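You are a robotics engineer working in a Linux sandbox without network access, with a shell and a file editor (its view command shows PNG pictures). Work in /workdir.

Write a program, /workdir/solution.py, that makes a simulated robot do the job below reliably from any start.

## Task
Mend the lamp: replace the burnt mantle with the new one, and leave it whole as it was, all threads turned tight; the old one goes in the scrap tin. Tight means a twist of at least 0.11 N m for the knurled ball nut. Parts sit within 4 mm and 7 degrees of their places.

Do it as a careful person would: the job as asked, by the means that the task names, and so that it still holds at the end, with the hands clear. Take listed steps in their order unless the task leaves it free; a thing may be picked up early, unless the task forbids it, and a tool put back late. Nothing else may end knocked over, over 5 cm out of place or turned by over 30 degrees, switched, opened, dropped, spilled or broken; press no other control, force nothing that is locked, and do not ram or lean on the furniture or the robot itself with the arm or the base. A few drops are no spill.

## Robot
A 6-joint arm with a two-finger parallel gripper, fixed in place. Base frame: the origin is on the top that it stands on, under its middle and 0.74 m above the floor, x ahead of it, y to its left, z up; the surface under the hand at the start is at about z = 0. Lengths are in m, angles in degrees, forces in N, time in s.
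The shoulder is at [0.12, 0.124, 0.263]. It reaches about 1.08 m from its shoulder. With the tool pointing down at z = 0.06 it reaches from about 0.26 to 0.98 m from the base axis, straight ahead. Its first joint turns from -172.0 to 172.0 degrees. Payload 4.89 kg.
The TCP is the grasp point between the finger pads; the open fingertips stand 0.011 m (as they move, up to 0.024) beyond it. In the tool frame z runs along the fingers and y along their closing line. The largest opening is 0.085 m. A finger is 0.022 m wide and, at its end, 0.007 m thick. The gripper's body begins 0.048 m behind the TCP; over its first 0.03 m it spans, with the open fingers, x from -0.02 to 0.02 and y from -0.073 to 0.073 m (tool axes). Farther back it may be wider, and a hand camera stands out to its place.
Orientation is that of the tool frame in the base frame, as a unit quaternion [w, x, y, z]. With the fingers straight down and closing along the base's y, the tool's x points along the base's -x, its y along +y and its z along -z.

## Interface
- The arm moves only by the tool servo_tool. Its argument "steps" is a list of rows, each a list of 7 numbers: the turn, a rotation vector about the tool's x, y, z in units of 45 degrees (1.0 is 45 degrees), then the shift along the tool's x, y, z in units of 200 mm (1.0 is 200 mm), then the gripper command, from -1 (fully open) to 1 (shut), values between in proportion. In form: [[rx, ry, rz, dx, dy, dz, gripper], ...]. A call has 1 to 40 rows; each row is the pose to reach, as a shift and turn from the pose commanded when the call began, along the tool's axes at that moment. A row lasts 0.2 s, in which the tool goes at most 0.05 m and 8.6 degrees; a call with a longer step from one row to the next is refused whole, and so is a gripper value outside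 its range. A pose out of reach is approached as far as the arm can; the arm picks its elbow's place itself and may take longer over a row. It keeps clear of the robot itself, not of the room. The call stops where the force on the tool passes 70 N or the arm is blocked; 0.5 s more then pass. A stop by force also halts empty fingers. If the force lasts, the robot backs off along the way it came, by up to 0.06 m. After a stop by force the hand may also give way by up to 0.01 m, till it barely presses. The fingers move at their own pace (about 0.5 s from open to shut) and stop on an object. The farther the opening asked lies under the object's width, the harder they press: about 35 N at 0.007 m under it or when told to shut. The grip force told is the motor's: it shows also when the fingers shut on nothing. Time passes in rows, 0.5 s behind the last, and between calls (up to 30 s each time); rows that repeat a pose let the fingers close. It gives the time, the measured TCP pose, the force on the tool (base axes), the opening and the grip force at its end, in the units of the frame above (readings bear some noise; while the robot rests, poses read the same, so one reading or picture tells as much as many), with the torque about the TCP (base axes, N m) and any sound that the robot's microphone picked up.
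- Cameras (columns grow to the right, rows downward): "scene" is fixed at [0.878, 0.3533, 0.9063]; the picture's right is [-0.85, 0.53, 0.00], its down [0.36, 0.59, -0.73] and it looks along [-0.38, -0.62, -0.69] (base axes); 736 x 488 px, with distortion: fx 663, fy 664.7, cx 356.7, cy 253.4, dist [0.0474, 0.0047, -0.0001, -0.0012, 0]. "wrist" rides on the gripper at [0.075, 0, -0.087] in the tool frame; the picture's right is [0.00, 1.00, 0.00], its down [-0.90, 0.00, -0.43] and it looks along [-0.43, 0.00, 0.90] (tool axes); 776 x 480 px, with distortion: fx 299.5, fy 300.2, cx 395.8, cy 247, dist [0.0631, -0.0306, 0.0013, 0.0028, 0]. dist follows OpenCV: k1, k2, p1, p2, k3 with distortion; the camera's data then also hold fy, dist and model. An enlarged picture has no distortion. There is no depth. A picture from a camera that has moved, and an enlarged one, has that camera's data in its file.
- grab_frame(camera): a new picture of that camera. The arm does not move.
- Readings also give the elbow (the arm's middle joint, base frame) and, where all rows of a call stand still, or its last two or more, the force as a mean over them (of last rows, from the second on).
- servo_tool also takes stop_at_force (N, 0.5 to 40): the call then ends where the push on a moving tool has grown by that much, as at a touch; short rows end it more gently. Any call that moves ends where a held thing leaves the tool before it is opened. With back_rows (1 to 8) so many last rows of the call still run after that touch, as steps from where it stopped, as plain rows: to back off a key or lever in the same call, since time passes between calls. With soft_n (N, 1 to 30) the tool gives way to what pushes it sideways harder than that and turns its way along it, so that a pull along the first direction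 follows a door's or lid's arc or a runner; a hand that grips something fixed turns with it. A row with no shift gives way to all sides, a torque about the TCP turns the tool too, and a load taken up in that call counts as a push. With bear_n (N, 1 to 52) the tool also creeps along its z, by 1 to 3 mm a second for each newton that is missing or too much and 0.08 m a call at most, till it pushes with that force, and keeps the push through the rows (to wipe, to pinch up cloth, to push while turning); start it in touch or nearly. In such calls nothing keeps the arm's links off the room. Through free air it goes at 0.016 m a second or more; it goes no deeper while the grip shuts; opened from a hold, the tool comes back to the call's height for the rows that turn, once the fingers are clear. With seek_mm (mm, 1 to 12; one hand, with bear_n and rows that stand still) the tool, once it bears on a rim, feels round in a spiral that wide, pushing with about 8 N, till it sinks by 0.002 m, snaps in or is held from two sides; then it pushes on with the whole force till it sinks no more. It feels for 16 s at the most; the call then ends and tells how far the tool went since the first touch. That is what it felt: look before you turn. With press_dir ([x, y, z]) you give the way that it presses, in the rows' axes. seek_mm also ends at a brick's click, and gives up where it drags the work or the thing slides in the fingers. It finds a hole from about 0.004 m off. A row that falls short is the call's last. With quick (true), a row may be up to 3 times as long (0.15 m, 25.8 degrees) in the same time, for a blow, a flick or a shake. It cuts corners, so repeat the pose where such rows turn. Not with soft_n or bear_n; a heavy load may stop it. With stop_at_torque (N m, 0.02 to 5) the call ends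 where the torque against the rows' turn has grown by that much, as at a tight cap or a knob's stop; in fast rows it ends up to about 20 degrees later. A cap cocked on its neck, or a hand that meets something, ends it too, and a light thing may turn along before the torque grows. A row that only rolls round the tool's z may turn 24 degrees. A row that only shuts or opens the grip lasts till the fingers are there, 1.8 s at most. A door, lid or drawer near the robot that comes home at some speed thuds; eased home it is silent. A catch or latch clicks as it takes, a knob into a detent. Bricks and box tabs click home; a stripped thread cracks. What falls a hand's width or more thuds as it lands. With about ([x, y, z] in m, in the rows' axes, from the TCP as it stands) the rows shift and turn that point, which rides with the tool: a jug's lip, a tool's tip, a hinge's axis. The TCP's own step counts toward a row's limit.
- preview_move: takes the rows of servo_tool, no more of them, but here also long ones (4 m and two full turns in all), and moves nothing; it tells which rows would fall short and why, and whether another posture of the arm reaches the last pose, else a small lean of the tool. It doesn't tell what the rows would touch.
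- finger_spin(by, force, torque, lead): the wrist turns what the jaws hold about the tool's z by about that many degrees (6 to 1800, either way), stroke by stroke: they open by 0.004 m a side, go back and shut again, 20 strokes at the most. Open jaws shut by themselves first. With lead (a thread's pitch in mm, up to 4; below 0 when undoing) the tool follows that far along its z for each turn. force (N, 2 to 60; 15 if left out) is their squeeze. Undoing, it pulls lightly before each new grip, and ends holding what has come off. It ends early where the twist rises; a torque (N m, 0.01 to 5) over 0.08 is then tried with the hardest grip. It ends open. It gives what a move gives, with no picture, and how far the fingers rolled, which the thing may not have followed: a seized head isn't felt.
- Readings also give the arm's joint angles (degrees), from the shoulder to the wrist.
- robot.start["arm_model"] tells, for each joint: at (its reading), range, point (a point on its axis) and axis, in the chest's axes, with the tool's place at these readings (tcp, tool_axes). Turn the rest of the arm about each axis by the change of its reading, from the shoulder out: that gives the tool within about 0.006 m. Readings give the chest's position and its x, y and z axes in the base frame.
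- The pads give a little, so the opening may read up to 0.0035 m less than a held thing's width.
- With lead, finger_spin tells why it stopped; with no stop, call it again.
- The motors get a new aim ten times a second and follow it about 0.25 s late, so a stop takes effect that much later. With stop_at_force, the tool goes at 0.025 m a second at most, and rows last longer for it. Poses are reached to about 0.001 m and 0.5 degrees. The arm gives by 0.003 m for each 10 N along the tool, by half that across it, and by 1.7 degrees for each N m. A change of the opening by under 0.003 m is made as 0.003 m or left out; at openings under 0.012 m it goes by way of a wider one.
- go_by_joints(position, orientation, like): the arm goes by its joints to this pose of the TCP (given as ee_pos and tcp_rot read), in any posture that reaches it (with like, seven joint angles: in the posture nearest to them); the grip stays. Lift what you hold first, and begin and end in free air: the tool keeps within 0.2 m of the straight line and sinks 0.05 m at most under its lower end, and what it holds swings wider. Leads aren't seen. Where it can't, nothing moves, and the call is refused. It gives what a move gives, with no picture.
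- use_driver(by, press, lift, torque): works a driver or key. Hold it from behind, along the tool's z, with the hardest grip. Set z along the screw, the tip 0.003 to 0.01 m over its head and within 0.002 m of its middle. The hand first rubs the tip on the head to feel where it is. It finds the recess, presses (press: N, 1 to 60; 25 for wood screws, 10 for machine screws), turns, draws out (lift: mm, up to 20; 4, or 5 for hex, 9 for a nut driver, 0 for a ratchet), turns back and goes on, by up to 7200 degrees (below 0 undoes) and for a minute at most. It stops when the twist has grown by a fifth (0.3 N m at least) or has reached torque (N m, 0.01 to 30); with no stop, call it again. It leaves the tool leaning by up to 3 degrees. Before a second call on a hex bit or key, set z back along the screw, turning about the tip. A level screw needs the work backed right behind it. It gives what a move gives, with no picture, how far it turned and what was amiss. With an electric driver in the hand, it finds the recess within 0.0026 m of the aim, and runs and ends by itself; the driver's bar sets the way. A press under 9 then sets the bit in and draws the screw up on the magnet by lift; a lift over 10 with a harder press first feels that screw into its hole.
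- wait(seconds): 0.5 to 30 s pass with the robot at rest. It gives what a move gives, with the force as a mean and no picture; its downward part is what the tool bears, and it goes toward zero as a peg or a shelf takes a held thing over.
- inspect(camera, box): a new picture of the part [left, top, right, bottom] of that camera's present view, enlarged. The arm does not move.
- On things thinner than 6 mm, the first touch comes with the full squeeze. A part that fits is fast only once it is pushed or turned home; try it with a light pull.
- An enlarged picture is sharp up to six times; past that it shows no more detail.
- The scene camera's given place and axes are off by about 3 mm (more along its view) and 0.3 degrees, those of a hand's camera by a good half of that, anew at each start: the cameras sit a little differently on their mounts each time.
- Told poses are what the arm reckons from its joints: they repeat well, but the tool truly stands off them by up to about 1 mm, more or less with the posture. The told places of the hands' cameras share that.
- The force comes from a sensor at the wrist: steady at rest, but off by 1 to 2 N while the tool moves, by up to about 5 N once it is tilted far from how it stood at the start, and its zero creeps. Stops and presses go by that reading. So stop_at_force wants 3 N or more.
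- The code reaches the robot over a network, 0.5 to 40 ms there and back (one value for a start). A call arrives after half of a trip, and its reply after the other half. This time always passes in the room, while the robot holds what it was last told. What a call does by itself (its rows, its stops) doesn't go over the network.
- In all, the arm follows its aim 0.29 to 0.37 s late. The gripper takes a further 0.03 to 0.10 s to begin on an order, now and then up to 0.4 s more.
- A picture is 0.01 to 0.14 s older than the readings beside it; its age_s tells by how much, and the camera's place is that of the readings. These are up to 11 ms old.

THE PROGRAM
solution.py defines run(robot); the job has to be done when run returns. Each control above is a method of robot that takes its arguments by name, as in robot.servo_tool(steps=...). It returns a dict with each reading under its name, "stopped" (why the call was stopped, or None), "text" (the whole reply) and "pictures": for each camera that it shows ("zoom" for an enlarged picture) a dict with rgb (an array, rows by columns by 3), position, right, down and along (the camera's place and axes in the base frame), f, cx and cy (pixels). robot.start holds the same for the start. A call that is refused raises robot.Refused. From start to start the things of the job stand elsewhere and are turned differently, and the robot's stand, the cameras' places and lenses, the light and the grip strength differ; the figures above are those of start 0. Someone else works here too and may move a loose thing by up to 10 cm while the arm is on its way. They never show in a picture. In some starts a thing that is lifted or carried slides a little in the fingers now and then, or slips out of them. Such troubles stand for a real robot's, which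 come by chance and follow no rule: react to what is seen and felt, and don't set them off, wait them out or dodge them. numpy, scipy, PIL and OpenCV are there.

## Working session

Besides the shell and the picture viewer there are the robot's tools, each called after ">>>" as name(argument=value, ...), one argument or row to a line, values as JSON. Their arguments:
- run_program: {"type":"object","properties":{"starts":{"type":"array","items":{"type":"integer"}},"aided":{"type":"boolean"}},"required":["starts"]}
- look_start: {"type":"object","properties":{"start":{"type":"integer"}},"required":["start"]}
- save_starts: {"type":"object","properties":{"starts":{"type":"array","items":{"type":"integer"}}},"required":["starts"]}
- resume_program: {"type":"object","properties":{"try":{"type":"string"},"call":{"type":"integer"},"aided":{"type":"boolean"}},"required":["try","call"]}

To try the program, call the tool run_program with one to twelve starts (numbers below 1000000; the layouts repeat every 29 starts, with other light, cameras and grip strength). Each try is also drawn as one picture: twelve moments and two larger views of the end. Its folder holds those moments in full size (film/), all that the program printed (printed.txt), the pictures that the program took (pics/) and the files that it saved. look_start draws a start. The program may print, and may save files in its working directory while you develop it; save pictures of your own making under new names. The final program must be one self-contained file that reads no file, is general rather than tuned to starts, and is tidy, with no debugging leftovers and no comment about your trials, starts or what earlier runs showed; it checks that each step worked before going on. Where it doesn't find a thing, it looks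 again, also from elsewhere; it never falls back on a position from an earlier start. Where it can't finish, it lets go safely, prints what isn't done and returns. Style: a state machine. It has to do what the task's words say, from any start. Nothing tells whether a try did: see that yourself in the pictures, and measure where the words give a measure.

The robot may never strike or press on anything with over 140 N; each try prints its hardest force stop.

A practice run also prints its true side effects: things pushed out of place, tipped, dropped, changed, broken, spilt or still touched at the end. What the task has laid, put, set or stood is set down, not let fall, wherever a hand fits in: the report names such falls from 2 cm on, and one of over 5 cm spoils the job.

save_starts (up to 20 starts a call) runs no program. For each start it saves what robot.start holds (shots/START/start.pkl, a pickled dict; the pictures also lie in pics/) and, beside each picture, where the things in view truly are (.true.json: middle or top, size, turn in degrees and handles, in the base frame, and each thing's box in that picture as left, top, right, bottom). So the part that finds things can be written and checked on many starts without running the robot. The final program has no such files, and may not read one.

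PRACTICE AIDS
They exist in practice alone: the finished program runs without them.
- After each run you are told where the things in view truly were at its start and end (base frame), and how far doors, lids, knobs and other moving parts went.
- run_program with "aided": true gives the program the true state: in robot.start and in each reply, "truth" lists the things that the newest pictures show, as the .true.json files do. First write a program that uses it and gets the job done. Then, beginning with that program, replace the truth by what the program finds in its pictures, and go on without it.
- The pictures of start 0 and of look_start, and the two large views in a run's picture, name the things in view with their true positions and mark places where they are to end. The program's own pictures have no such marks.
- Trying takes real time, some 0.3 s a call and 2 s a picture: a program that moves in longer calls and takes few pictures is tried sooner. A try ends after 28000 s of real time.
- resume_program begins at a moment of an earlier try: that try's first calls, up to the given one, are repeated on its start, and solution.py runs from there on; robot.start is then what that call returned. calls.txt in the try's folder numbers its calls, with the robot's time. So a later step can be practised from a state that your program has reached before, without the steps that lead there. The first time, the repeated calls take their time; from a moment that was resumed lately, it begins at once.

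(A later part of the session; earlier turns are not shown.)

>>> run_program(
  starts=[1,2,3,4,5,6,7,8,9,10,14,22],
  aided=true,
)

```text
start 1: the program ran to its end; ended at 680 s after 340 calls; force stops 0; side effects: none; picture: runs/013_start1/film.png
truly, at the start (base frame, m): camp lamp base middle [0.505, -0.371, 0.118], turned -180.0 degrees; white mantle middle [0.529, -0.371, 0.139], turned -180.0 degrees; new mantle middle [0.2, -0.255, 0.023], turned -68.0 degrees; glass globe middle [0.505, -0.371, 0.143], turned -180.0 degrees; lamp hood middle [0.505, -0.371, 0.198], turned -180.0 degrees; rain cover middle [0.505, -0.371, 0.222], turned -180.0 degrees; knurled ball nut middle [0.505, -0.371, 0.242], turned -180.0 degrees; burnt mantle middle [0.481, -0.371, 0.139], turned -180.0 degrees; mantle scrap top [0.687, -0.192, 0.004], turned -60.0 degrees
truly, at the end (base frame, m): camp lamp base middle [0.505, -0.37, 0.118], turned -180.0 degrees; white mantle middle [0.529, -0.37, 0.139], turned -180.0 degrees; new mantle middle [0.481, -0.37, 0.139], turned 82.0 degrees; glass globe middle [0.505, -0.37, 0.143], turned 179.0 degrees; lamp hood middle [0.505, -0.37, 0.198], turned -179.0 degrees; rain cover middle [0.505, -0.37, 0.222], turned -179.0 degrees; knurled ball nut middle [0.505, -0.37, 0.242], turned 50.0 degrees; burnt mantle middle [0.69, -0.195, 0.027], turned 151.0 degrees; mantle scrap top [0.687, -0.192, 0.004], turned -60.0 degrees
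The ball nut is set aside.
The rain cover is set aside.
The hood is set aside.
The globe is set aside.
The burnt mantle is put in the scrap tin.
The new mantle is fitted to the lamp.
The globe is fitted to the lamp.
The hood is fitted to the lamp.
The rain cover is fitted to the lamp.
The ball nut is fitted to the lamp.
The lamp is mended and the burnt mantle is in the scrap tin.

start 2: the program ran to its end; ended at 670 s after 355 calls; force stops 0; side effects: none; picture: runs/013_start2/film.png
truly, at the start (base frame, m): camp lamp base middle [0.608, -0.268, 0.118], turned -122.0 degrees; white mantle middle [0.621, -0.247, 0.139], turned -122.0 degrees; new mantle middle [0.3, -0.254, 0.023], turned 53.0 degrees; glass globe middle [0.608, -0.268, 0.143], turned -122.0 degrees; lamp hood middle [0.608, -0.268, 0.198], turned -122.0 degrees; rain cover middle [0.608, -0.268, 0.222], turned -122.0 degrees; knurled ball nut middle [0.608, -0.268, 0.242], turned -122.0 degrees; burnt mantle middle [0.595, -0.288, 0.139], turned -122.0 degrees; mantle scrap top [0.795, -0.406, 0.004], turned 178.0 degrees
truly, at the end (base frame, m): camp lamp base middle [0.608, -0.267, 0.118], turned -122.0 degrees; white mantle middle [0.621, -0.247, 0.139], turned -122.0 degrees; new mantle middle [0.596, -0.288, 0.139], turned 98.0 degrees; glass globe middle [0.608, -0.267, 0.143], turned -128.0 degrees; lamp hood middle [0.608, -0.267, 0.198], turned -120.0 degrees; rain cover middle [0.609, -0.267, 0.222], turned -120.0 degrees; knurled ball nut middle [0.608, -0.267, 0.242], turned 105.0 degrees; burnt mantle middle [0.798, -0.404, 0.027], turned -122.0 degrees; mantle scrap top [0.795, -0.406, 0.004], turned 178.0 degrees; scrap tin middle [0.795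, -0.406, 0.011], turned 178.0 degrees
The ball nut is set aside.
The rain cover is set aside.
The hood is set aside.
The globe is set aside.
The burnt mantle is put in the scrap tin.
The new mantle is fitted to the lamp.
The globe is fitted to the lamp.
The hood is fitted to the lamp.
The rain cover is fitted to the lamp.
The ball nut is fitted to the lamp.
The lamp is mended and the burnt mantle is in the scrap tin.

start 3: the program ran to its end; ended at 695 s after 363 calls; force stops 0; side effects: none; picture: runs/013_start3/film.png
truly, at the start (base frame, m): camp lamp base middle [0.544, -0.336, 0.118], turned 137.0 degrees; white mantle middle [0.562, -0.352, 0.139], turned 137.0 degrees; new mantle middle [0.562, -0.126, 0.023], turned -42.0 degrees; glass globe middle [0.544, -0.336, 0.143], turned 137.0 degrees; lamp hood middle [0.544, -0.336, 0.198], turned 137.0 degrees; rain cover middle [0.544, -0.336, 0.222], turned 137.0 degrees; knurled ball nut middle [0.544, -0.336, 0.242], turned 137.0 degrees; burnt mantle middle [0.527, -0.319, 0.139], turned 137.0 degrees; mantle scrap top [0.703, -0.172, 0.004], turned -173.0 degrees
truly, at the end (base frame, m): camp lamp base middle [0.545, -0.336, 0.118], turned 137.0 degrees; white mantle middle [0.563, -0.352, 0.139], turned 137.0 degrees; new mantle middle [0.528, -0.32, 0.139], turned -56.0 degrees; glass globe middle [0.546, -0.336, 0.143], turned 136.0 degrees; lamp hood middle [0.546, -0.336, 0.198], turned 137.0 degrees; rain cover middle [0.546, -0.336, 0.222], turned 136.0 degrees; knurled ball nut middle [0.545, -0.336, 0.242], turned 3.0 degrees; burnt mantle middle [0.706, -0.174, 0.027], turned 122.0 degrees; mantle scrap top [0.703, -0.172, 0.004], turned -173.0 degrees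; scrap tin middle [0.703, -0.172, 0.011], turned -173.0 degrees
The ball nut is set aside.
The rain cover is set aside.
The hood is set aside.
The globe is set aside.
The burnt mantle is put in the scrap tin.
The new mantle is fitted to the lamp.
The globe is fitted to the lamp.
The hood is fitted to the lamp.
The rain cover is fitted to the lamp.
The ball nut is fitted to the lamp.
The lamp is mended and the burnt mantle is in the scrap tin.

start 4: the program ran to its end; ended at 715 s after 357 calls; force stops 0; side effects: none; picture: runs/013_start4/film.png
truly, at the start (base frame, m): camp lamp base middle [0.717, -0.411, 0.118], turned 121.0 degrees; white mantle middle [0.729, -0.432, 0.139], turned 121.0 degrees; new mantle middle [0.443, -0.298, 0.023], turned 68.0 degrees; glass globe middle [0.717, -0.411, 0.143], turned 121.0 degrees; lamp hood middle [0.717, -0.411, 0.198], turned 121.0 degrees; rain cover middle [0.717, -0.411, 0.222], turned 121.0 degrees; knurled ball nut middle [0.717, -0.411, 0.242], turned 121.0 degrees; burnt mantle middle [0.704, -0.391, 0.139], turned 121.0 degrees; mantle scrap top [0.629, -0.157, 0.004], turned 132.0 degrees; camp lamp leaflet middle [0.207, -0.489, 0.133], turned -178.0 degrees
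truly, at the end (base frame, m): camp lamp base middle [0.717, -0.411, 0.118], turned 121.0 degrees; white mantle middle [0.729, -0.432, 0.139], turned 121.0 degrees; new mantle middle [0.705, -0.391, 0.139], turned 67.0 degrees; glass globe middle [0.717, -0.413, 0.143], turned 118.0 degrees; lamp hood middle [0.717, -0.412, 0.198], turned 120.0 degrees; rain cover middle [0.717, -0.412, 0.222], turned 115.0 degrees; knurled ball nut middle [0.717, -0.411, 0.242], turned -7.0 degrees; burnt mantle middle [0.631, -0.158, 0.027], turned -179.0 degrees; mantle scrap top [0.629, -0.157, 0.004], turned 132.0 degrees
The ball nut is set aside.
The rain cover is set aside.
The hood is set aside.
The globe is set aside.
The burnt mantle is put in the scrap tin.
The new mantle is fitted to the lamp.
The globe is fitted to the lamp.
The hood is fitted to the lamp.
The rain cover is fitted to the lamp.
The ball nut is fitted to the lamp.
The lamp is mended and the burnt mantle is in the scrap tin.

start 5: the program ran to its end; ended at 728 s after 377 calls; force stops 0; side effects: none; picture: runs/013_start5/film.png
truly, at the start (base frame, m): camp lamp base middle [0.583, -0.388, 0.118], turned 145.0 degrees; white mantle middle [0.603, -0.402, 0.139], turned 145.0 degrees; new mantle middle [0.351, -0.433, 0.023], turned -125.0 degrees; glass globe middle [0.583, -0.388, 0.143], turned 145.0 degrees; lamp hood middle [0.583, -0.388, 0.198], turned 145.0 degrees; rain cover middle [0.583, -0.388, 0.222], turned 145.0 degrees; knurled ball nut middle [0.583, -0.388, 0.242], turned 145.0 degrees; burnt mantle middle [0.563, -0.375, 0.139], turned 145.0 degrees; camp lamp leaflet middle [0.068, -0.597, 0.133], turned -168.0 degrees
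truly, at the end (base frame, m): camp lamp base middle [0.584, -0.388, 0.118], turned 145.0 degrees; white mantle middle [0.604, -0.401, 0.139], turned 140.0 degrees; new mantle middle [0.565, -0.374, 0.139], turned -70.0 degrees; glass globe middle [0.584, -0.387, 0.143], turned 142.0 degrees; lamp hood middle [0.584, -0.388, 0.198], turned 145.0 degrees; rain cover middle [0.584, -0.388, 0.222], turned 151.0 degrees; knurled ball nut middle [0.584, -0.388, 0.242], turned -12.0 degrees; burnt mantle middle [0.774, -0.35, 0.027], turned -15.0 degrees; mantle scrap top [0.775, -0.352, 0.004], turned -151.0 degrees; scrap tin middle [0.775, -0.352, 0.011], turned -151.0 degrees
The ball nut is set aside.
The rain cover is set aside.
The hood is set aside.
PICK, globe: it left the fingers
The globe is set aside.
The burnt mantle is put in the scrap tin.
The new mantle is fitted to the lamp.
The globe is fitted to the lamp.
The hood is fitted to the lamp.
The rain cover is fitted to the lamp.
The ball nut is fitted to the lamp.
The lamp is mended and the burnt mantle is in the scrap tin.

start 6: the program ran to its end; ended at 763 s after 368 calls; force stops 0; side effects: none; picture: runs/013_start6/film.png
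truly, at the start (base frame, m): camp lamp base middle [0.675, -0.445, 0.118], turned 163.0 degrees; white mantle middle [0.698, -0.452, 0.139], turned 163.0 degrees; new mantle middle [0.534, -0.288, 0.023], turned -76.0 degrees; glass globe middle [0.675, -0.445, 0.143], turned 163.0 degrees; lamp hood middle [0.675, -0.445, 0.198], turned 163.0 degrees; rain cover middle [0.675, -0.445, 0.222], turned 163.0 degrees; knurled ball nut middle [0.675, -0.445, 0.242], turned 163.0 degrees; burnt mantle middle [0.652, -0.437, 0.139], turned 163.0 degrees; mantle scrap top [0.842, -0.271, 0.004], turned -172.0 degrees; camp lamp leaflet middle [0.312, -0.515, 0.133], turned -160.0 degrees
truly, at the end (base frame, m): camp lamp base middle [0.675, -0.445, 0.118], turned 163.0 degrees; white mantle middle [0.698, -0.452, 0.139], turned 163.0 degrees; new mantle middle [0.652, -0.438, 0.139], turned 43.0 degrees; glass globe middle [0.675, -0.446, 0.143], turned 163.0 degrees; lamp hood middle [0.675, -0.445, 0.198], turned 163.0 degrees; rain cover middle [0.675, -0.445, 0.222], turned 163.0 degrees; knurled ball nut middle [0.675, -0.445, 0.242], turned 23.0 degrees; burnt mantle middle [0.845, -0.271, 0.027], turned 147.0 degrees; mantle scrap top [0.842, -0.271, 0.004], turned -172.0 degrees
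The ball nut is set aside.
The rain cover is set aside.
The hood is set aside.
The globe is set aside.
LOCATE, burnt mantle: it is nowhere to be seen
The burnt mantle is put in the scrap tin.
The new mantle is fitted to the lamp.
The globe is fitted to the lamp.
The hood is fitted to the lamp.
The rain cover is fitted to the lamp.
The ball nut is fitted to the lamp.
The lamp is mended and the burnt mantle is in the scrap tin.

start 7: the program ran to its end; ended at 654 s after 338 calls; force stops 0; side effects: none; picture: runs/013_start7/film.png
truly, at the start (base frame, m): camp lamp base middle [0.557, -0.31, 0.118], turned 164.0 degrees; white mantle middle [0.58, -0.317, 0.139], turned 164.0 degrees; new mantle middle [0.383, -0.36, 0.023], turned -51.0 degrees; glass globe middle [0.557, -0.31, 0.143], turned 164.0 degrees; lamp hood middle [0.557, -0.31, 0.198], turned 164.0 degrees; rain cover middle [0.557, -0.31, 0.222], turned 164.0 degrees; knurled ball nut middle [0.557, -0.31, 0.242], turned 164.0 degrees; burnt mantle middle [0.533, -0.304, 0.139], turned 164.0 degrees; mantle scrap top [0.793, -0.179, 0.004], turned -148.0 degrees
truly, at the end (base frame, m): camp lamp base middle [0.557, -0.31, 0.118], turned 164.0 degrees; white mantle middle [0.58, -0.317, 0.139], turned 164.0 degrees; new mantle middle [0.534, -0.304, 0.139], turned 40.0 degrees; glass globe middle [0.557, -0.31, 0.143], turned 164.0 degrees; lamp hood middle [0.557, -0.31, 0.198], turned 163.0 degrees; rain cover middle [0.557, -0.31, 0.222], turned 164.0 degrees; knurled ball nut middle [0.557, -0.31, 0.242], turned 33.0 degrees; burnt mantle middle [0.793, -0.181, 0.027], turned 89.0 degrees; mantle scrap top [0.793, -0.179, 0.004], turned -148.0 degrees
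The ball nut is set aside.
The rain cover is set aside.
The hood is set aside.
The globe is set aside.
The burnt mantle is put in the scrap tin.
The new mantle is fitted to the lamp.
The globe is fitted to the lamp.
The hood is fitted to the lamp.
The rain cover is fitted to the lamp.
The ball nut is fitted to the lamp.
The lamp is mended and the burnt mantle is in the scrap tin.

start 8: the program ran to its end; ended at 672 s after 341 calls; force stops 0; side effects: none; picture: runs/013_start8/film.png
truly, at the start (base frame, m): camp lamp base middle [0.662, -0.435, 0.118], turned -175.0 degrees; white mantle middle [0.686, -0.433, 0.139], turned -175.0 degrees; new mantle middle [0.47, -0.093, 0.023], turned 101.0 degrees; glass globe middle [0.662, -0.435, 0.143], turned -175.0 degrees; lamp hood middle [0.662, -0.435, 0.198], turned -175.0 degrees; rain cover middle [0.662, -0.435, 0.222], turned -175.0 degrees; knurled ball nut middle [0.662, -0.435, 0.242], turned -175.0 degrees; burnt mantle middle [0.638, -0.437, 0.139], turned -175.0 degrees; mantle scrap top [0.82, -0.353, 0.004], turned 153.0 degrees; camp lamp leaflet middle [0.227, -0.553, 0.133], turned 172.0 degrees
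truly, at the end (base frame, m): camp lamp base middle [0.662, -0.435, 0.118], turned -175.0 degrees; white mantle middle [0.686, -0.433, 0.139], turned -175.0 degrees; glass globe middle [0.663, -0.435, 0.143], turned -178.0 degrees; lamp hood middle [0.663, -0.435, 0.198], turned -170.0 degrees; rain cover middle [0.663, -0.436, 0.222], turned -174.0 degrees; knurled ball nut middle [0.662, -0.435, 0.242], turned 58.0 degrees; burnt mantle middle [0.819, -0.356, 0.027], turned 65.0 degrees; mantle scrap top [0.82, -0.353, 0.004], turned 153.0 degrees; scrap tin middle [0.82, -0.353, 0.011], turned 153.0 degrees
The ball nut is set aside.
The rain cover is set aside.
The hood is set aside.
The globe is set aside.
The burnt mantle is put in the scrap tin.
The new mantle is fitted to the lamp.
The globe is fitted to the lamp.
The hood is fitted to the lamp.
The rain cover is fitted to the lamp.
The ball nut is fitted to the lamp.
The lamp is mended and the burnt mantle is in the scrap tin.

start 9: the program ran to its end; ended at 659 s after 343 calls; force stops 0; side effects: none; picture: runs/013_start9/film.png
truly, at the start (base frame, m): camp lamp base middle [0.587, -0.336, 0.118], turned -100.0 degrees; white mantle middle [0.591, -0.312, 0.139], turned -100.0 degrees; new mantle middle [0.388, -0.319, 0.023], turned -20.0 degrees; glass globe middle [0.587, -0.336, 0.143], turned -100.0 degrees; lamp hood middle [0.587, -0.336, 0.198], turned -100.0 degrees; rain cover middle [0.587, -0.336, 0.222], turned -100.0 degrees; knurled ball nut middle [0.587, -0.336, 0.242], turned -100.0 degrees; burnt mantle middle [0.583, -0.359, 0.139], turned -100.0 degrees; mantle scrap top [0.823, -0.222, 0.004], turned 151.0 degrees
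truly, at the end (base frame, m): camp lamp base middle [0.587, -0.336, 0.118], turned -101.0 degrees; white mantle middle [0.592, -0.312, 0.139], turned -101.0 degrees; new mantle middle [0.583, -0.359, 0.139], turned -4.0 degrees; glass globe middle [0.587, -0.336, 0.143], turned -103.0 degrees; lamp hood middle [0.588, -0.336, 0.198], turned -100.0 degrees; rain cover middle [0.588, -0.336, 0.222], turned -99.0 degrees; knurled ball nut middle [0.587, -0.336, 0.242], turned 127.0 degrees; burnt mantle middle [0.816, -0.221, 0.027], turned 20.0 degrees; mantle scrap top [0.823, -0.222, 0.004], turned 151.0 degrees
The ball nut is set aside.
The rain cover is set aside.
The hood is set aside.
The globe is set aside.
The burnt mantle is put in the scrap tin.
The new mantle is fitted to the lamp.
The globe is fitted to the lamp.
The hood is fitted to the lamp.
The rain cover is fitted to the lamp.
The ball nut is fitted to the lamp.
The lamp is mended and the burnt mantle is in the scrap tin.

start 10: the program ran to its end; ended at 564 s after 305 calls; force stops 0; side effects: none; picture: runs/013_start10/film.png
truly, at the start (base frame, m): camp lamp base middle [0.611, -0.265, 0.118], turned 163.0 degrees; white mantle middle [0.634, -0.272, 0.139], turned 163.0 degrees; new mantle middle [0.363, -0.381, 0.023], turned -3.0 degrees; glass globe middle [0.611, -0.265, 0.143], turned 163.0 degrees; lamp hood middle [0.611, -0.265, 0.198], turned 163.0 degrees; rain cover middle [0.611, -0.265, 0.222], turned 163.0 degrees; knurled ball nut middle [0.611, -0.265, 0.242], turned 163.0 degrees; mantle scrap top [0.791, -0.352, 0.004], turned 143.0 degrees; camp lamp leaflet middle [0.226, -0.554, 0.133], turned 168.0 degrees
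truly, at the end (base frame, m): camp lamp base middle [0.611, -0.265, 0.118], turned 163.0 degrees; white mantle middle [0.634, -0.272, 0.139], turned 163.0 degrees; new mantle middle [0.588, -0.259, 0.139], turned 102.0 degrees; glass globe middle [0.611, -0.265, 0.143], turned 163.0 degrees; lamp hood middle [0.611, -0.265, 0.198], turned 159.0 degrees; rain cover middle [0.267, -0.121, 0.008], turned 175.0 degrees; knurled ball nut middle [0.411, -0.246, 0.011], turned -107.0 degrees; burnt mantle middle [0.79, -0.349, 0.027], turned -92.0 degrees; mantle scrap top [0.791, -0.352, 0.004], turned 143.0 degrees
The ball nut is set aside.
PARK, rain cover: it left the fingers
The rain cover is set aside.
The hood is set aside.
The globe is set aside.
The burnt mantle is put in the scrap tin.
The new mantle is fitted to the lamp.
The globe is fitted to the lamp.
The hood is fitted to the lamp.
PICK, rain cover: the arm has no room to get at it
PICK, rain cover: the arm has no room to get at it
PICK, rain cover: the arm has no room to get at it
PICK, rain cover: the arm has no room to get at it
PICK, rain cover: the arm has no room to get at it
PICK, rain cover: the arm has no room to get at it
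PICK, rain cover: the arm has no room to get at it
PICK, rain cover: the arm has no room to get at it
PICK, rain cover: the arm has no room to get at it
PICK, rain cover: the arm has no room to get at it
Not done: the rain cover is not fitted to the lamp.
Not done: the ball nut is not fitted to the lamp.

start 14: the program ran to its end; ended at 672 s after 342 calls; force stops 0; side effects: none; picture: runs/013_start14/film.png
truly, at the start (base frame, m): camp lamp base middle [0.567, -0.184, 0.118], turned -73.0 degrees; white mantle middle [0.56, -0.161, 0.139], turned -73.0 degrees; new mantle middle [0.543, -0.559, 0.023], turned 3.0 degrees; glass globe middle [0.567, -0.184, 0.143], turned -73.0 degrees; lamp hood middle [0.567, -0.184, 0.198], turned -73.0 degrees; rain cover middle [0.567, -0.184, 0.222], turned -73.0 degrees; knurled ball nut middle [0.567, -0.184, 0.242], turned -73.0 degrees; burnt mantle middle [0.574, -0.207, 0.139], turned -73.0 degrees; mantle scrap top [0.418, -0.254, 0.004], turned -51.0 degrees
truly, at the end (base frame, m): camp lamp base middle [0.567, -0.185, 0.118], turned -73.0 degrees; white mantle middle [0.56, -0.162, 0.139], turned -73.0 degrees; new mantle middle [0.573, -0.207, 0.139], turned 48.0 degrees; glass globe middle [0.566, -0.185, 0.143], turned -74.0 degrees; lamp hood middle [0.566, -0.184, 0.198], turned -72.0 degrees; rain cover middle [0.567, -0.184, 0.222], turned -69.0 degrees; knurled ball nut middle [0.567, -0.185, 0.242], turned 143.0 degrees; burnt mantle middle [0.417, -0.252, 0.027], turned -133.0 degrees; mantle scrap top [0.418, -0.254, 0.004], turned -51.0 degrees; scrap tin middle [0.418, -0.254, 0.011], turned -51.0 degrees
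The ball nut is set aside.
The rain cover is set aside.
The hood is set aside.
The globe is set aside.
The burnt mantle is put in the scrap tin.
The new mantle is fitted to the lamp.
The globe is fitted to the lamp.
The hood is fitted to the lamp.
The rain cover is fitted to the lamp.
The ball nut is fitted to the lamp.
The lamp is mended and the burnt mantle is in the scrap tin.

start 22: the program ran to its end; ended at 712 s after 389 calls; force stops 0; side effects: none; picture: runs/013_start22/film.png
truly, at the start (base frame, m): camp lamp base middle [0.648, -0.224, 0.118], turned -117.0 degrees; white mantle middle [0.659, -0.203, 0.139], turned -117.0 degrees; new mantle middle [0.444, -0.263, 0.023], turned -30.0 degrees; glass globe middle [0.648, -0.224, 0.143], turned -117.0 degrees; lamp hood middle [0.648, -0.224, 0.198], turned -117.0 degrees; rain cover middle [0.648, -0.224, 0.222], turned -117.0 degrees; knurled ball nut middle [0.648, -0.224, 0.242], turned -117.0 degrees; burnt mantle middle [0.637, -0.245, 0.139], turned -117.0 degrees; mantle scrap top [0.894, -0.277, 0.004], turned -154.0 degrees
truly, at the end (base frame, m): camp lamp base middle [0.648, -0.224, 0.118], turned -118.0 degrees; white mantle middle [0.659, -0.203, 0.139], turned -118.0 degrees; new mantle middle [0.637, -0.245, 0.139], turned -5.0 degrees; glass globe middle [0.648, -0.223, 0.143], turned -123.0 degrees; lamp hood middle [0.649, -0.223, 0.198], turned -114.0 degrees; rain cover middle [0.649, -0.224, 0.222], turned -120.0 degrees; knurled ball nut middle [0.648, -0.224, 0.242], turned 129.0 degrees; burnt mantle middle [0.9, -0.276, 0.027], turned -147.0 degrees; mantle scrap top [0.894, -0.277, 0.004], turned -154.0 degrees; scrap tin middle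 [0.894, -0.277, 0.011], turned -154.0 degrees
The ball nut is set aside.
The rain cover is set aside.
The hood is set aside.
The globe is set aside.
The burnt mantle is put in the scrap tin.
The new mantle is fitted to the lamp.
The globe is fitted to the lamp.
The hood is fitted to the lamp.
The rain cover is fitted to the lamp.
The ball nut is fitted to the lamp.
The lamp is mended and the burnt mantle is in the scrap tin.
```

```bash
cd /workdir && ls && wc -l src/*.py && cat src/1_head.py src/2_parts.py src/3_vision.py
```

```text
base.py
dbg.py
e1.py
e2.py
e3.py
ed.py
lay.py
mk.sh
mont.py
mount0.npy
pic.py
pics
runs
sh.sh
shots
solution.py
src
src_012
start0
t1.py
t10.py
t11.py
t12.py
t13.py
t14.py
t15.py
t16.py
t17.py
t18.py
t19.py
t2.py
t3.py
t4.py
t5.py
t6.py
t7.py
t8.py
t9.py
tv.py
util.py
   72 src/1_head.py
   57 src/2_parts.py
  291 src/3_vision.py
   77 src/4_table.py
  281 src/5_arm.py
  569 src/6_job.py
 1347 total
"""Mend the camp lamp: take it apart, exchange the burnt mantle, and put it together again.

The job is a state machine (see Job). Each state looks for its part with the hand camera,
moves it under force guard and checks the outcome; a state that fails is entered anew.
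Lengths are in m, angles in degrees, forces in N, places in the base frame.
"""
from dataclasses import dataclass
from enum import Enum, auto
from functools import cached_property
from itertools import product

import cv2
import numpy as np
from scipy import ndimage
from scipy.optimize import least_squares
from scipy.spatial import cKDTree
from scipy.spatial.transform import Rotation

UP = np.array([0.0, 0.0, 1.0])
RING = np.array([[np.cos(a), np.sin(a), 0.0] for a in np.radians(np.arange(0, 360, 5))])


class Setback(Exception):
    """A step did not work out; its state may be tried again."""


def at_height(place, z):
    return np.array([place[0], place[1], z], float)


def bearing(degrees):
    return np.array([np.cos(np.radians(degrees)), np.sin(np.radians(degrees)), 0.0])


def angle_of(vector):
    return float(np.degrees(np.arctan2(vector[1], vector[0])))


def wrap(degrees):
    return (degrees + 180.0) % 360.0 - 180.0


def apart(a, b):
    """Level distance between places."""
    return np.linalg.norm(np.asarray(a)[..., :2] - np.asarray(b)[..., :2], axis=-1)


def turn(rotation_vector):
    return Rotation.from_rotvec(rotation_vector).as_matrix()


def facing(heading):
    """Upright axes with x along heading."""
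    return turn(UP * np.radians(heading))


def tool_axes(heading, tilt=0.0):
    """Tool axes with the camera looking along heading and the fingers swung that way by tilt."""
    return facing(heading) @ turn([0.0, np.radians(180.0 - tilt), 0.0])


def tip_reach(opening):
    """How far the fingertips stand beyond the TCP at this opening."""
    link = 0.057
    return 0.024 - link + np.sqrt(link ** 2 - (opening / 2 - 0.005) ** 2)


def profile(*rings_mm):
    """The rings (radius, height) of a turned body, given in mm."""
    return np.array(rings_mm, float) / 1000.0


# ---------------------------------------------------------------- the things of the job

@dataclass(frozen=True, eq=False)
class Thing:
    name: str
    colour: str         # name of its mask in Colours
    outlines: tuple     # profiles whose outlines show from above; heights count from the foot
    radius: float
    height: float

    @property
    def core(self):
        """Points that show in its colour."""
        return np.concatenate([RING[::9] * 0.8 * r + UP * z for r, z in self.outlines[0][1:]])


@dataclass(frozen=True, eq=False)
class Part(Thing):
    seat: float         # height of its foot on the lamp
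    entry: float        # height of its foot where it meets what guides it there
    grip: tuple         # place of the TCP from its foot: ahead, to the left, up
    width: float        # what the jaws read on it
    opening: float      # opening with which the jaws pass it
    tilt: float = 0.0   # swing of the hand that keeps it off the lamp's rod
    squeeze: float = 0.0    # opening asked for to hold it

    def grip_place(self, foot, heading):
        return foot + facing(heading) @ self.grip


MANTLE = profile((11.4, 0), (11.4, 14), (11.7, 24), (11.4, 34.5), (7, 43), (3.5, 45))
BALL = profile((9, 0), (9, 2), (11.4, 4.5), (11.5, 14), (8.4, 19.3), (4, 21.3))
BRIM = profile((72, 7), (72, 9))

NUT = Part("ball nut", "gold", (BALL,), 0.0115, 0.0213,
           seat=0.2305, entry=0.236, grip=(0, 0, 0.0265), width=0.0228, opening=0.036)
COVER = Part("rain cover", "grey", (profile((40, 0), (40, 1.5)), profile((12, 16.5))), 0.040, 0.0165,
             seat=0.214, entry=0.236, grip=(0, 0, 0.0325), width=0.024, opening=0.040)
HOOD = Part("hood", "teal", (BRIM, profile((27, 33))), 0.072, 0.033,
            seat=0.181, entry=0.2195, grip=(0, 0, 0.0405), width=0.0535, opening=0.070)
GLOBE = Part("globe", "clear", (profile((51, 89.9), (51, 90)), profile((47.5, 90))), 0.051, 0.090,
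             seat=0.098, entry=0.106, grip=(0.005, 0.049, 0.092), width=0.005, opening=0.020, tilt=-35)
BURNT, NEW = (Part(name, colour, (MANTLE,), 0.0115, 0.045, seat=0.116, entry=0.128, grip=(0, 0, 0.034),
                   width=0.0224, opening=0.036, tilt=12, squeeze=0.020)
              for name, colour in (("burnt mantle", "black"), ("new mantle", "pale")))

TIN = Thing("scrap tin", "grey", (profile((50, 0), (50, 15), (30, 15), (10, 15)),), 0.065, 0.022)
CLOSED_LAMP = Thing("lamp", "teal", (BRIM + [0, HOOD.seat],), 0.072, 0.252)
OPEN_LAMP = Thing("lamp", "grey", (profile((56.5, 98), (57.5, 106)), profile((54.5, 106))), 0.066, 0.236)
PEG = Thing("peg", "gold", (profile((9.5, 114), (9.5, 116)), profile((3, 128))), 0.0095, 0.128)
LAMP_BULK = profile((66, 20), (66, 50), (62, 80), (58, 106), (36, 135), (36, 160), (3, 190), (3, 215), (3, 236))
GLOBE_FOOT = profile((47.5, 0))
PEG_OUT = 0.0245
PITCH = 0.001
TIN_FLOOR = 0.004


# ---------------------------------------------------------------- seeing

CAMERA_PLACE = np.array([0.0752, 0.0, -0.0877])
CAMERA_AXES = turn([0.0, np.radians(-25.5), 0.0]) @ np.array([[0, -1, 0], [1, 0, 0], [0, 0, 1]])
WOOD = np.array([165.0, 135.0, 100.0])


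class View:
    """A picture with its camera; for the hand camera also with the tool's pose and opening."""

    def __init__(self, picture, tcp=None, opening=None, mount=np.zeros(6)):
        self.rgb = cv2.GaussianBlur(picture["rgb"].astype(np.float32), (0, 0), 0.8)
        self.focal = np.array([picture["f"], picture.get("fy", picture["f"])])
        self.middle = np.array([picture["cx"], picture["cy"]])
        self.dist = np.array(picture.get("dist", np.zeros(5)), float)
        self.place = np.array(picture["position"], float)
        self.axes = np.stack([picture["right"], picture["down"], picture["along"]], axis=1)
        self.hidden = np.zeros(self.rgb.shape[:2], np.uint8)
        if tcp is not None:
            self.tcp, self.tool = np.array(tcp, float), self.axes @ CAMERA_AXES.T
            self.remount(mount)
            self.hide_fingers(opening)

    def remount(self, mount):
        """Apply the camera's shift and turn on its mount, given in the tool's axes."""
        self.place = self.tcp + self.tool @ (CAMERA_PLACE + mount[:3])
        self.axes = self.tool @ turn(mount[3:]) @ CAMERA_AXES

    def hide_fingers(self, opening):
        inner, tip = opening / 2 - 0.0005, tip_reach(opening)
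        slices = [(0.012, inner, inner + 0.010, tip),
                  (0.013, inner, inner + 0.019, tip - 0.030),
                  (0.017, inner, inner + 0.040, tip - 0.047),
                  (0.022, 0.0, 0.076, -0.070)]
        for side in (-1, 1):
            for pair in zip(slices, slices[1:]):
                corners = [(x, side * y, z) for half, near, far, z in pair
                           for x in (-half, half) for y in (near, far)]
                self.hide(self.tcp + np.array(corners) @ self.tool.T)

    def hide(self, points, margin=1):
        hull = cv2.convexHull(self.project(points).astype(np.int32))
        cv2.fillConvexPoly(self.hidden, hull, 1)
        cv2.polylines(self.hidden, [hull], True, 1, 2 * margin)

    @cached_property
    def colours(self):
        return Colours(self.rgb)

    def project(self, points):
        local = (np.asarray(points) - self.place) @ self.axes
        depth = np.maximum(local[..., 2], 1e-6)
        x, y = local[..., 0] / depth, local[..., 1] / depth
        k1, k2, p1, p2, _ = self.dist
        r2 = np.minimum(x * x + y * y, 2.8)
        scale = 1 + k1 * r2 + k2 * r2 * r2
        bent = [x * scale + 2 * p1 * x * y + p2 * (r2 + 2 * x * x),
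                y * scale + 2 * p2 * x * y + p1 * (r2 + 2 * y * y)]
        return np.clip(np.stack(bent, axis=-1) * self.focal + self.middle, -5000, 5000)

    def sees(self, pixels):
        rows, columns = self.hidden.shape
        inside = ((pixels >= 2) & (pixels <= [columns - 3, rows - 3])).all(axis=-1)
        return inside & (self.pick(self.hidden, pixels) == 0)

    @staticmethod
    def pick(image, pixels):
        column = np.clip(np.rint(pixels[..., 0]).astype(int), 0, image.shape[1] - 1)
        row = np.clip(np.rint(pixels[..., 1]).astype(int), 0, image.shape[0] - 1)
        return image[row, column]

    def share(self, colour, points):
        """The share of the visible ones of these points (last axis but one) that have this colour."""
        pixels = self.project(points)
        seen = self.sees(pixels)
        hits = (self.pick(getattr(self.colours, colour), pixels) & seen).sum(axis=-1)
        return hits / np.maximum(seen.sum(axis=-1), 0.3 * seen.shape[-1])

    def pixels_per_m(self, point):
        return self.focal[0] / max((point - self.place) @ self.axes[:, 2], 0.02)


class Colours:
    """Masks of a view's pixels by colour, judged against the wood that shows in it."""

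    def __init__(self, rgb):
        rgb = cv2.GaussianBlur(rgb, (0, 0), 0.8) + 4.0
        red, green, blue = np.moveaxis(rgb, -1, 0)
        woody = (red > 1.25 * blue) & (red < 2.3 * blue) & (red > 1.06 * green) & (green > 60)
        wood = np.median(rgb[woody], axis=0) if woody.mean() > 0.03 else WOOD
        warmth = np.log(red / blue) / np.log(wood[0] / wood[2])
        greenness = np.log(green / red * wood[0] / wood[1])
        self.light = green / wood[1]
        self.teal = (green > 1.25 * red) & (blue > 1.25 * red)
        self.gold = (warmth > 1.9) & (greenness < 0.08)
        self.wood = (warmth > 0.55) & (greenness < 0.12) & (self.light > 0.4) & ~self.gold
        self.grey = ~(self.teal | self.gold | self.wood)
        self.black = self.grey & (self.light < 0.4)
        self.pale = self.grey & (self.light > 0.6)
        self.clear = ~self.teal


@dataclass
class Match:
    place: np.ndarray       # of the thing's foot
    axes: np.ndarray
    support: float          # share of its visible outline that lies on edges
    points: np.ndarray      # those outline points, in its own frame
    normals: np.ndarray
    edges: np.ndarray       # the pixels of their edges


def trace(view, rings, place, axes, count):
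    """Points round the outline of a turned body, in its own frame, and the normals in the view."""
    points = np.concatenate([RING * radius + UP * z for radius, z in rings])
    pixels = view.project(place + points @ axes.T)
    loop = cv2.convexHull(pixels.astype(np.float32), returnPoints=False)[:, 0]
    loop = np.append(loop, loop[0])
    sides = np.diff(pixels[loop], axis=0)
    lengths = np.linalg.norm(sides, axis=1) + 1e-9
    ends = np.cumsum(lengths)
    along = (np.arange(count) + 0.5) / count * ends[-1]
    k = np.searchsorted(ends, along)
    back = ((ends[k] - along) / lengths[k])[:, None]
    normals = sides[k][:, ::-1] * [1, -1] / lengths[k, None]
    return points[loop[k]] * back + points[loop[k + 1]] * (1 - back), normals


def trace_all(view, outlines, place, axes, count):
    traces = [trace(view, rings, place, axes, count) for rings in outlines]
    return np.concatenate([t[0] for t in traces]), np.concatenate([t[1] for t in traces])


def find_edges(view, pixels, normals, reach):
    """The offset along each normal of the best edge within reach pixels, and its strength."""
    offsets = np.arange(-reach - 1.5, reach + 1.6, 0.5)
    line = (pixels[:, None] + offsets[None, :, None] * normals[:, None]).astype(np.float32)
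    along = normals[:, None, ::-1].astype(np.float32) * np.float32([1.5, -1.5])
    colour = sum(cv2.remap(view.rgb, line + k * along, None, cv2.INTER_LINEAR) for k in (-1, 0, 1))
    slope = np.linalg.norm(colour[:, 4:] - colour[:, :-4], axis=-1) / 6
    offsets = offsets[2:-2]
    peak = np.zeros_like(slope)
    inner = slope[:, 1:-1]
    peak[:, 1:-1] = inner * ((inner >= slope[:, :-2]) & (inner >= slope[:, 2:]))
    best = np.argmax(np.sqrt(peak) * np.exp(-0.5 * (offsets / reach) ** 2), axis=1)
    best, rows = np.clip(best, 1, len(offsets) - 2), np.arange(len(best))
    before, here, after = (slope[rows, best + k] for k in (-1, 0, 1))
    fine = 0.25 * (after - before) / np.maximum(2 * here - before - after, 1e-3)
    return offsets[best] + np.clip(fine, -0.5, 0.5), peak[rows, best]


def fit(view, outlines, place, axes=np.eye(3), reach=0.003, shift=(0.01, 0.01, 0.0003), lean=(0, 0)):
    """Lay a turned body's outlines on the view's edges, starting within reach of its place.

    shift (along its axes) and lean (about its x and y) tell how far it may be from that pose.
    """
    spread = np.array([*shift, *np.radians(lean)])
    pose = np.zeros(5)
    scale = view.pixels_per_m(place + axes[:, 2] * outlines[0][-1][1])
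    tight = max(1.5, 0.0005 * scale)

    def posed(pose):
        values = pose * spread
        return place + axes @ values[:3], axes @ turn([values[3], values[4], 0.0])

    def pixels_of(points, pose):
        foot, frame = posed(pose)
        return view.project(foot + points @ frame.T)

    for span in np.geomspace(max(reach * scale, 2 * tight), 1.5 * tight, 6):
        points, normals = trace_all(view, outlines, *posed(pose), 120)
        pixels = pixels_of(points, pose)
        offsets, strength = find_edges(view, pixels, normals, span)
        visible = view.sees(pixels)
        found = visible & (strength > 1.5)
        edges = pixels + normals * offsets[:, None]
        slopes = np.stack([((pixels_of(points, pose + 1e-3 * step) - pixels) * normals).sum(1) / 1e-3
                           for step in np.eye(5)], axis=1)
        change = np.zeros(5)
        for _ in range(8):
            miss = offsets - slopes @ change
            weight = found / (1 + (miss / (0.25 * span)) ** 2) ** 2 / tight ** 2
            change = np.linalg.solve(slopes.T @ (slopes * weight[:, None]) + np.eye(5),
                                     slopes.T @ (weight * offsets) - pose)
        pose = pose + change
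    good = found & (np.abs(offsets - slopes @ change) < 0.8 * tight)
    support = good.sum() / max(visible.sum(), 0.3 * len(visible))
    return Match(*posed(pose), support, points[good], normals[good], edges[good])


def grid_round(centre, span, step):
    ticks = np.arange(-span, span + step / 2, step)
    x, y = np.meshgrid(ticks, ticks, indexing="ij")
    return np.asarray(centre) + np.stack([x, y, np.zeros_like(x)], axis=-1)


def peaks(places, scores, count, gap):
    """The places of the highest scores, at least gap apart."""
    places, scores, best = places.reshape(-1, 3), scores.ravel().copy(), []
    while len(best) < count and scores.max() > 0:
        best.append(places[np.argmax(scores)])
        scores[apart(places, best[-1]) < gap] = 0
    return best


def ring_guesses(view, thing, centre, span, count=4):
    """Places within span of centre at which the rings of a wide thing lie on edges."""
    step, votes = 0.001, 0.0
    for radius, z in (rings[-1] for rings in thing.outlines):
        size = int(round(radius / step)) + 3
        pixels = view.project(grid_round(centre + UP * z, span + size * step, step))
        level = cv2.remap(view.rgb, pixels.astype(np.float32), None, cv2.INTER_LINEAR)
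        level = cv2.GaussianBlur(level, (0, 0), 0.8)
        dx, dy = np.gradient(level, axis=(0, 1))
        swirl = ((dx + 1j * dy) ** 2).sum(axis=-1)
        swirl = swirl / (np.abs(swirl) + 6.0) * view.sees(pixels)
        x, y = np.mgrid[-size:size + 1, -size:size + 1]
        band = np.exp(-0.5 * ((np.hypot(x, y) - radius / step) / 0.8) ** 2)
        kernel = band / band.sum() * np.exp(2j * np.arctan2(y, x))
        vote = sum(cv2.filter2D(side(swirl).astype(np.float32), -1, side(kernel))
                   for side in (np.real, np.imag))
        votes = votes + vote[size:-size, size:-size]
    return peaks(grid_round(centre, span, step), votes, count, 0.004)


def colour_guesses(views, thing, centre, span):
    """Places within span of centre at which a patch of the thing's colour shows amid the table."""
    places = grid_round(centre, span, max(span / 120, 0.0015))
    feet, scores = places[..., None, :], 0.0
    surround = RING[::6] * (thing.radius + 0.022) + UP * thing.height / 2
    for view in views:
        patch = view.share(thing.colour, feet + thing.core)
        amid = 1 - view.share(thing.colour, feet + surround)
        scores = scores + patch * amid * (0.5 + 0.5 * view.share("wood", feet + surround))
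        scores = scores - 0.5 * view.share("wood", feet + thing.core)
    scores = ndimage.gaussian_filter(scores, thing.radius / 6 / apart(places[0, 0], places[0, 1]))
    return peaks(places, scores - 0.3, 3, 2 * thing.radius)


def best_match(view, thing, matches, least=0.6):
    """The best of those matches that have both the thing's outline and its colour, or None."""
    sound = [match for match in matches if match.support > least
             and view.share(thing.colour, match.place + thing.core @ match.axes.T) > 0.5]
    return max(sound, key=lambda match: match.support, default=None)


def spot(view, thing, centre, span, rough=False):
    """The place of an upright thing within span of centre, or None; rough allows for a poor view."""
    if thing is TIN:
        return next(iter(colour_guesses([view], thing, centre, span)), None)
    if thing.radius > 0.03:
        guesses, reach = ring_guesses(view, thing, centre, span), 0.0012
    else:
        guesses, reach = colour_guesses([view], thing, centre, span), 0.003
    shift = (0.01, 0.01, 0.004 if rough else 0.0003)
    matches = [fit(view, thing.outlines, guess, reach=reach, shift=shift) for guess in guesses]
    match = best_match(view, thing, matches, 0.5 if rough else 0.6)
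    return match and at_height(match.place, centre[2])


def lamp_likeness(view, places):
    """How well the colours of a whole lamp show at these places, from 0 to 1."""
    places, ring = places[..., None, :], RING[::6]
    hood = view.share("teal", places + ring * 0.062 + UP * 0.190)
    cover = view.share("grey", places + ring * 0.028 + UP * 0.219)
    nut = view.share("gold", places + ring[::2] * 0.006 + UP * 0.243)
    tank = view.share("teal", places + ring * 0.050 + UP * 0.030)
    beside = view.share("teal", places + ring * 0.100 + UP * 0.215)
    return (2 * hood + cover + nut + tank - beside) / 5


def calibrate(groups):
    """The camera's shift and turn on its mount, from groups of (view, match) of one standing thing."""
    spread = np.array([0.002] * 3 + [np.radians(0.25)] * 3)

    def misses(values):
        mount, parts = values[:6] * spread, [values[:6]]
        for group, offset in zip(groups, values[6:].reshape(-1, 3)):
            foot = at_height(group[0][1].place, 0.0) + offset * [0.003, 0.003, 0.0004]
            parts.append(offset)
            for view, match in group:
                view.remount(mount)
                pixels = view.project(foot + match.points)
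                parts.append(((pixels - match.edges) * match.normals).sum(axis=1))
        return np.concatenate(parts)

    solution = least_squares(misses, np.zeros(6 + 3 * len(groups)), loss="soft_l1", f_scale=2.0)
    misses(solution.x)
    return solution.x[:6] * spread
```

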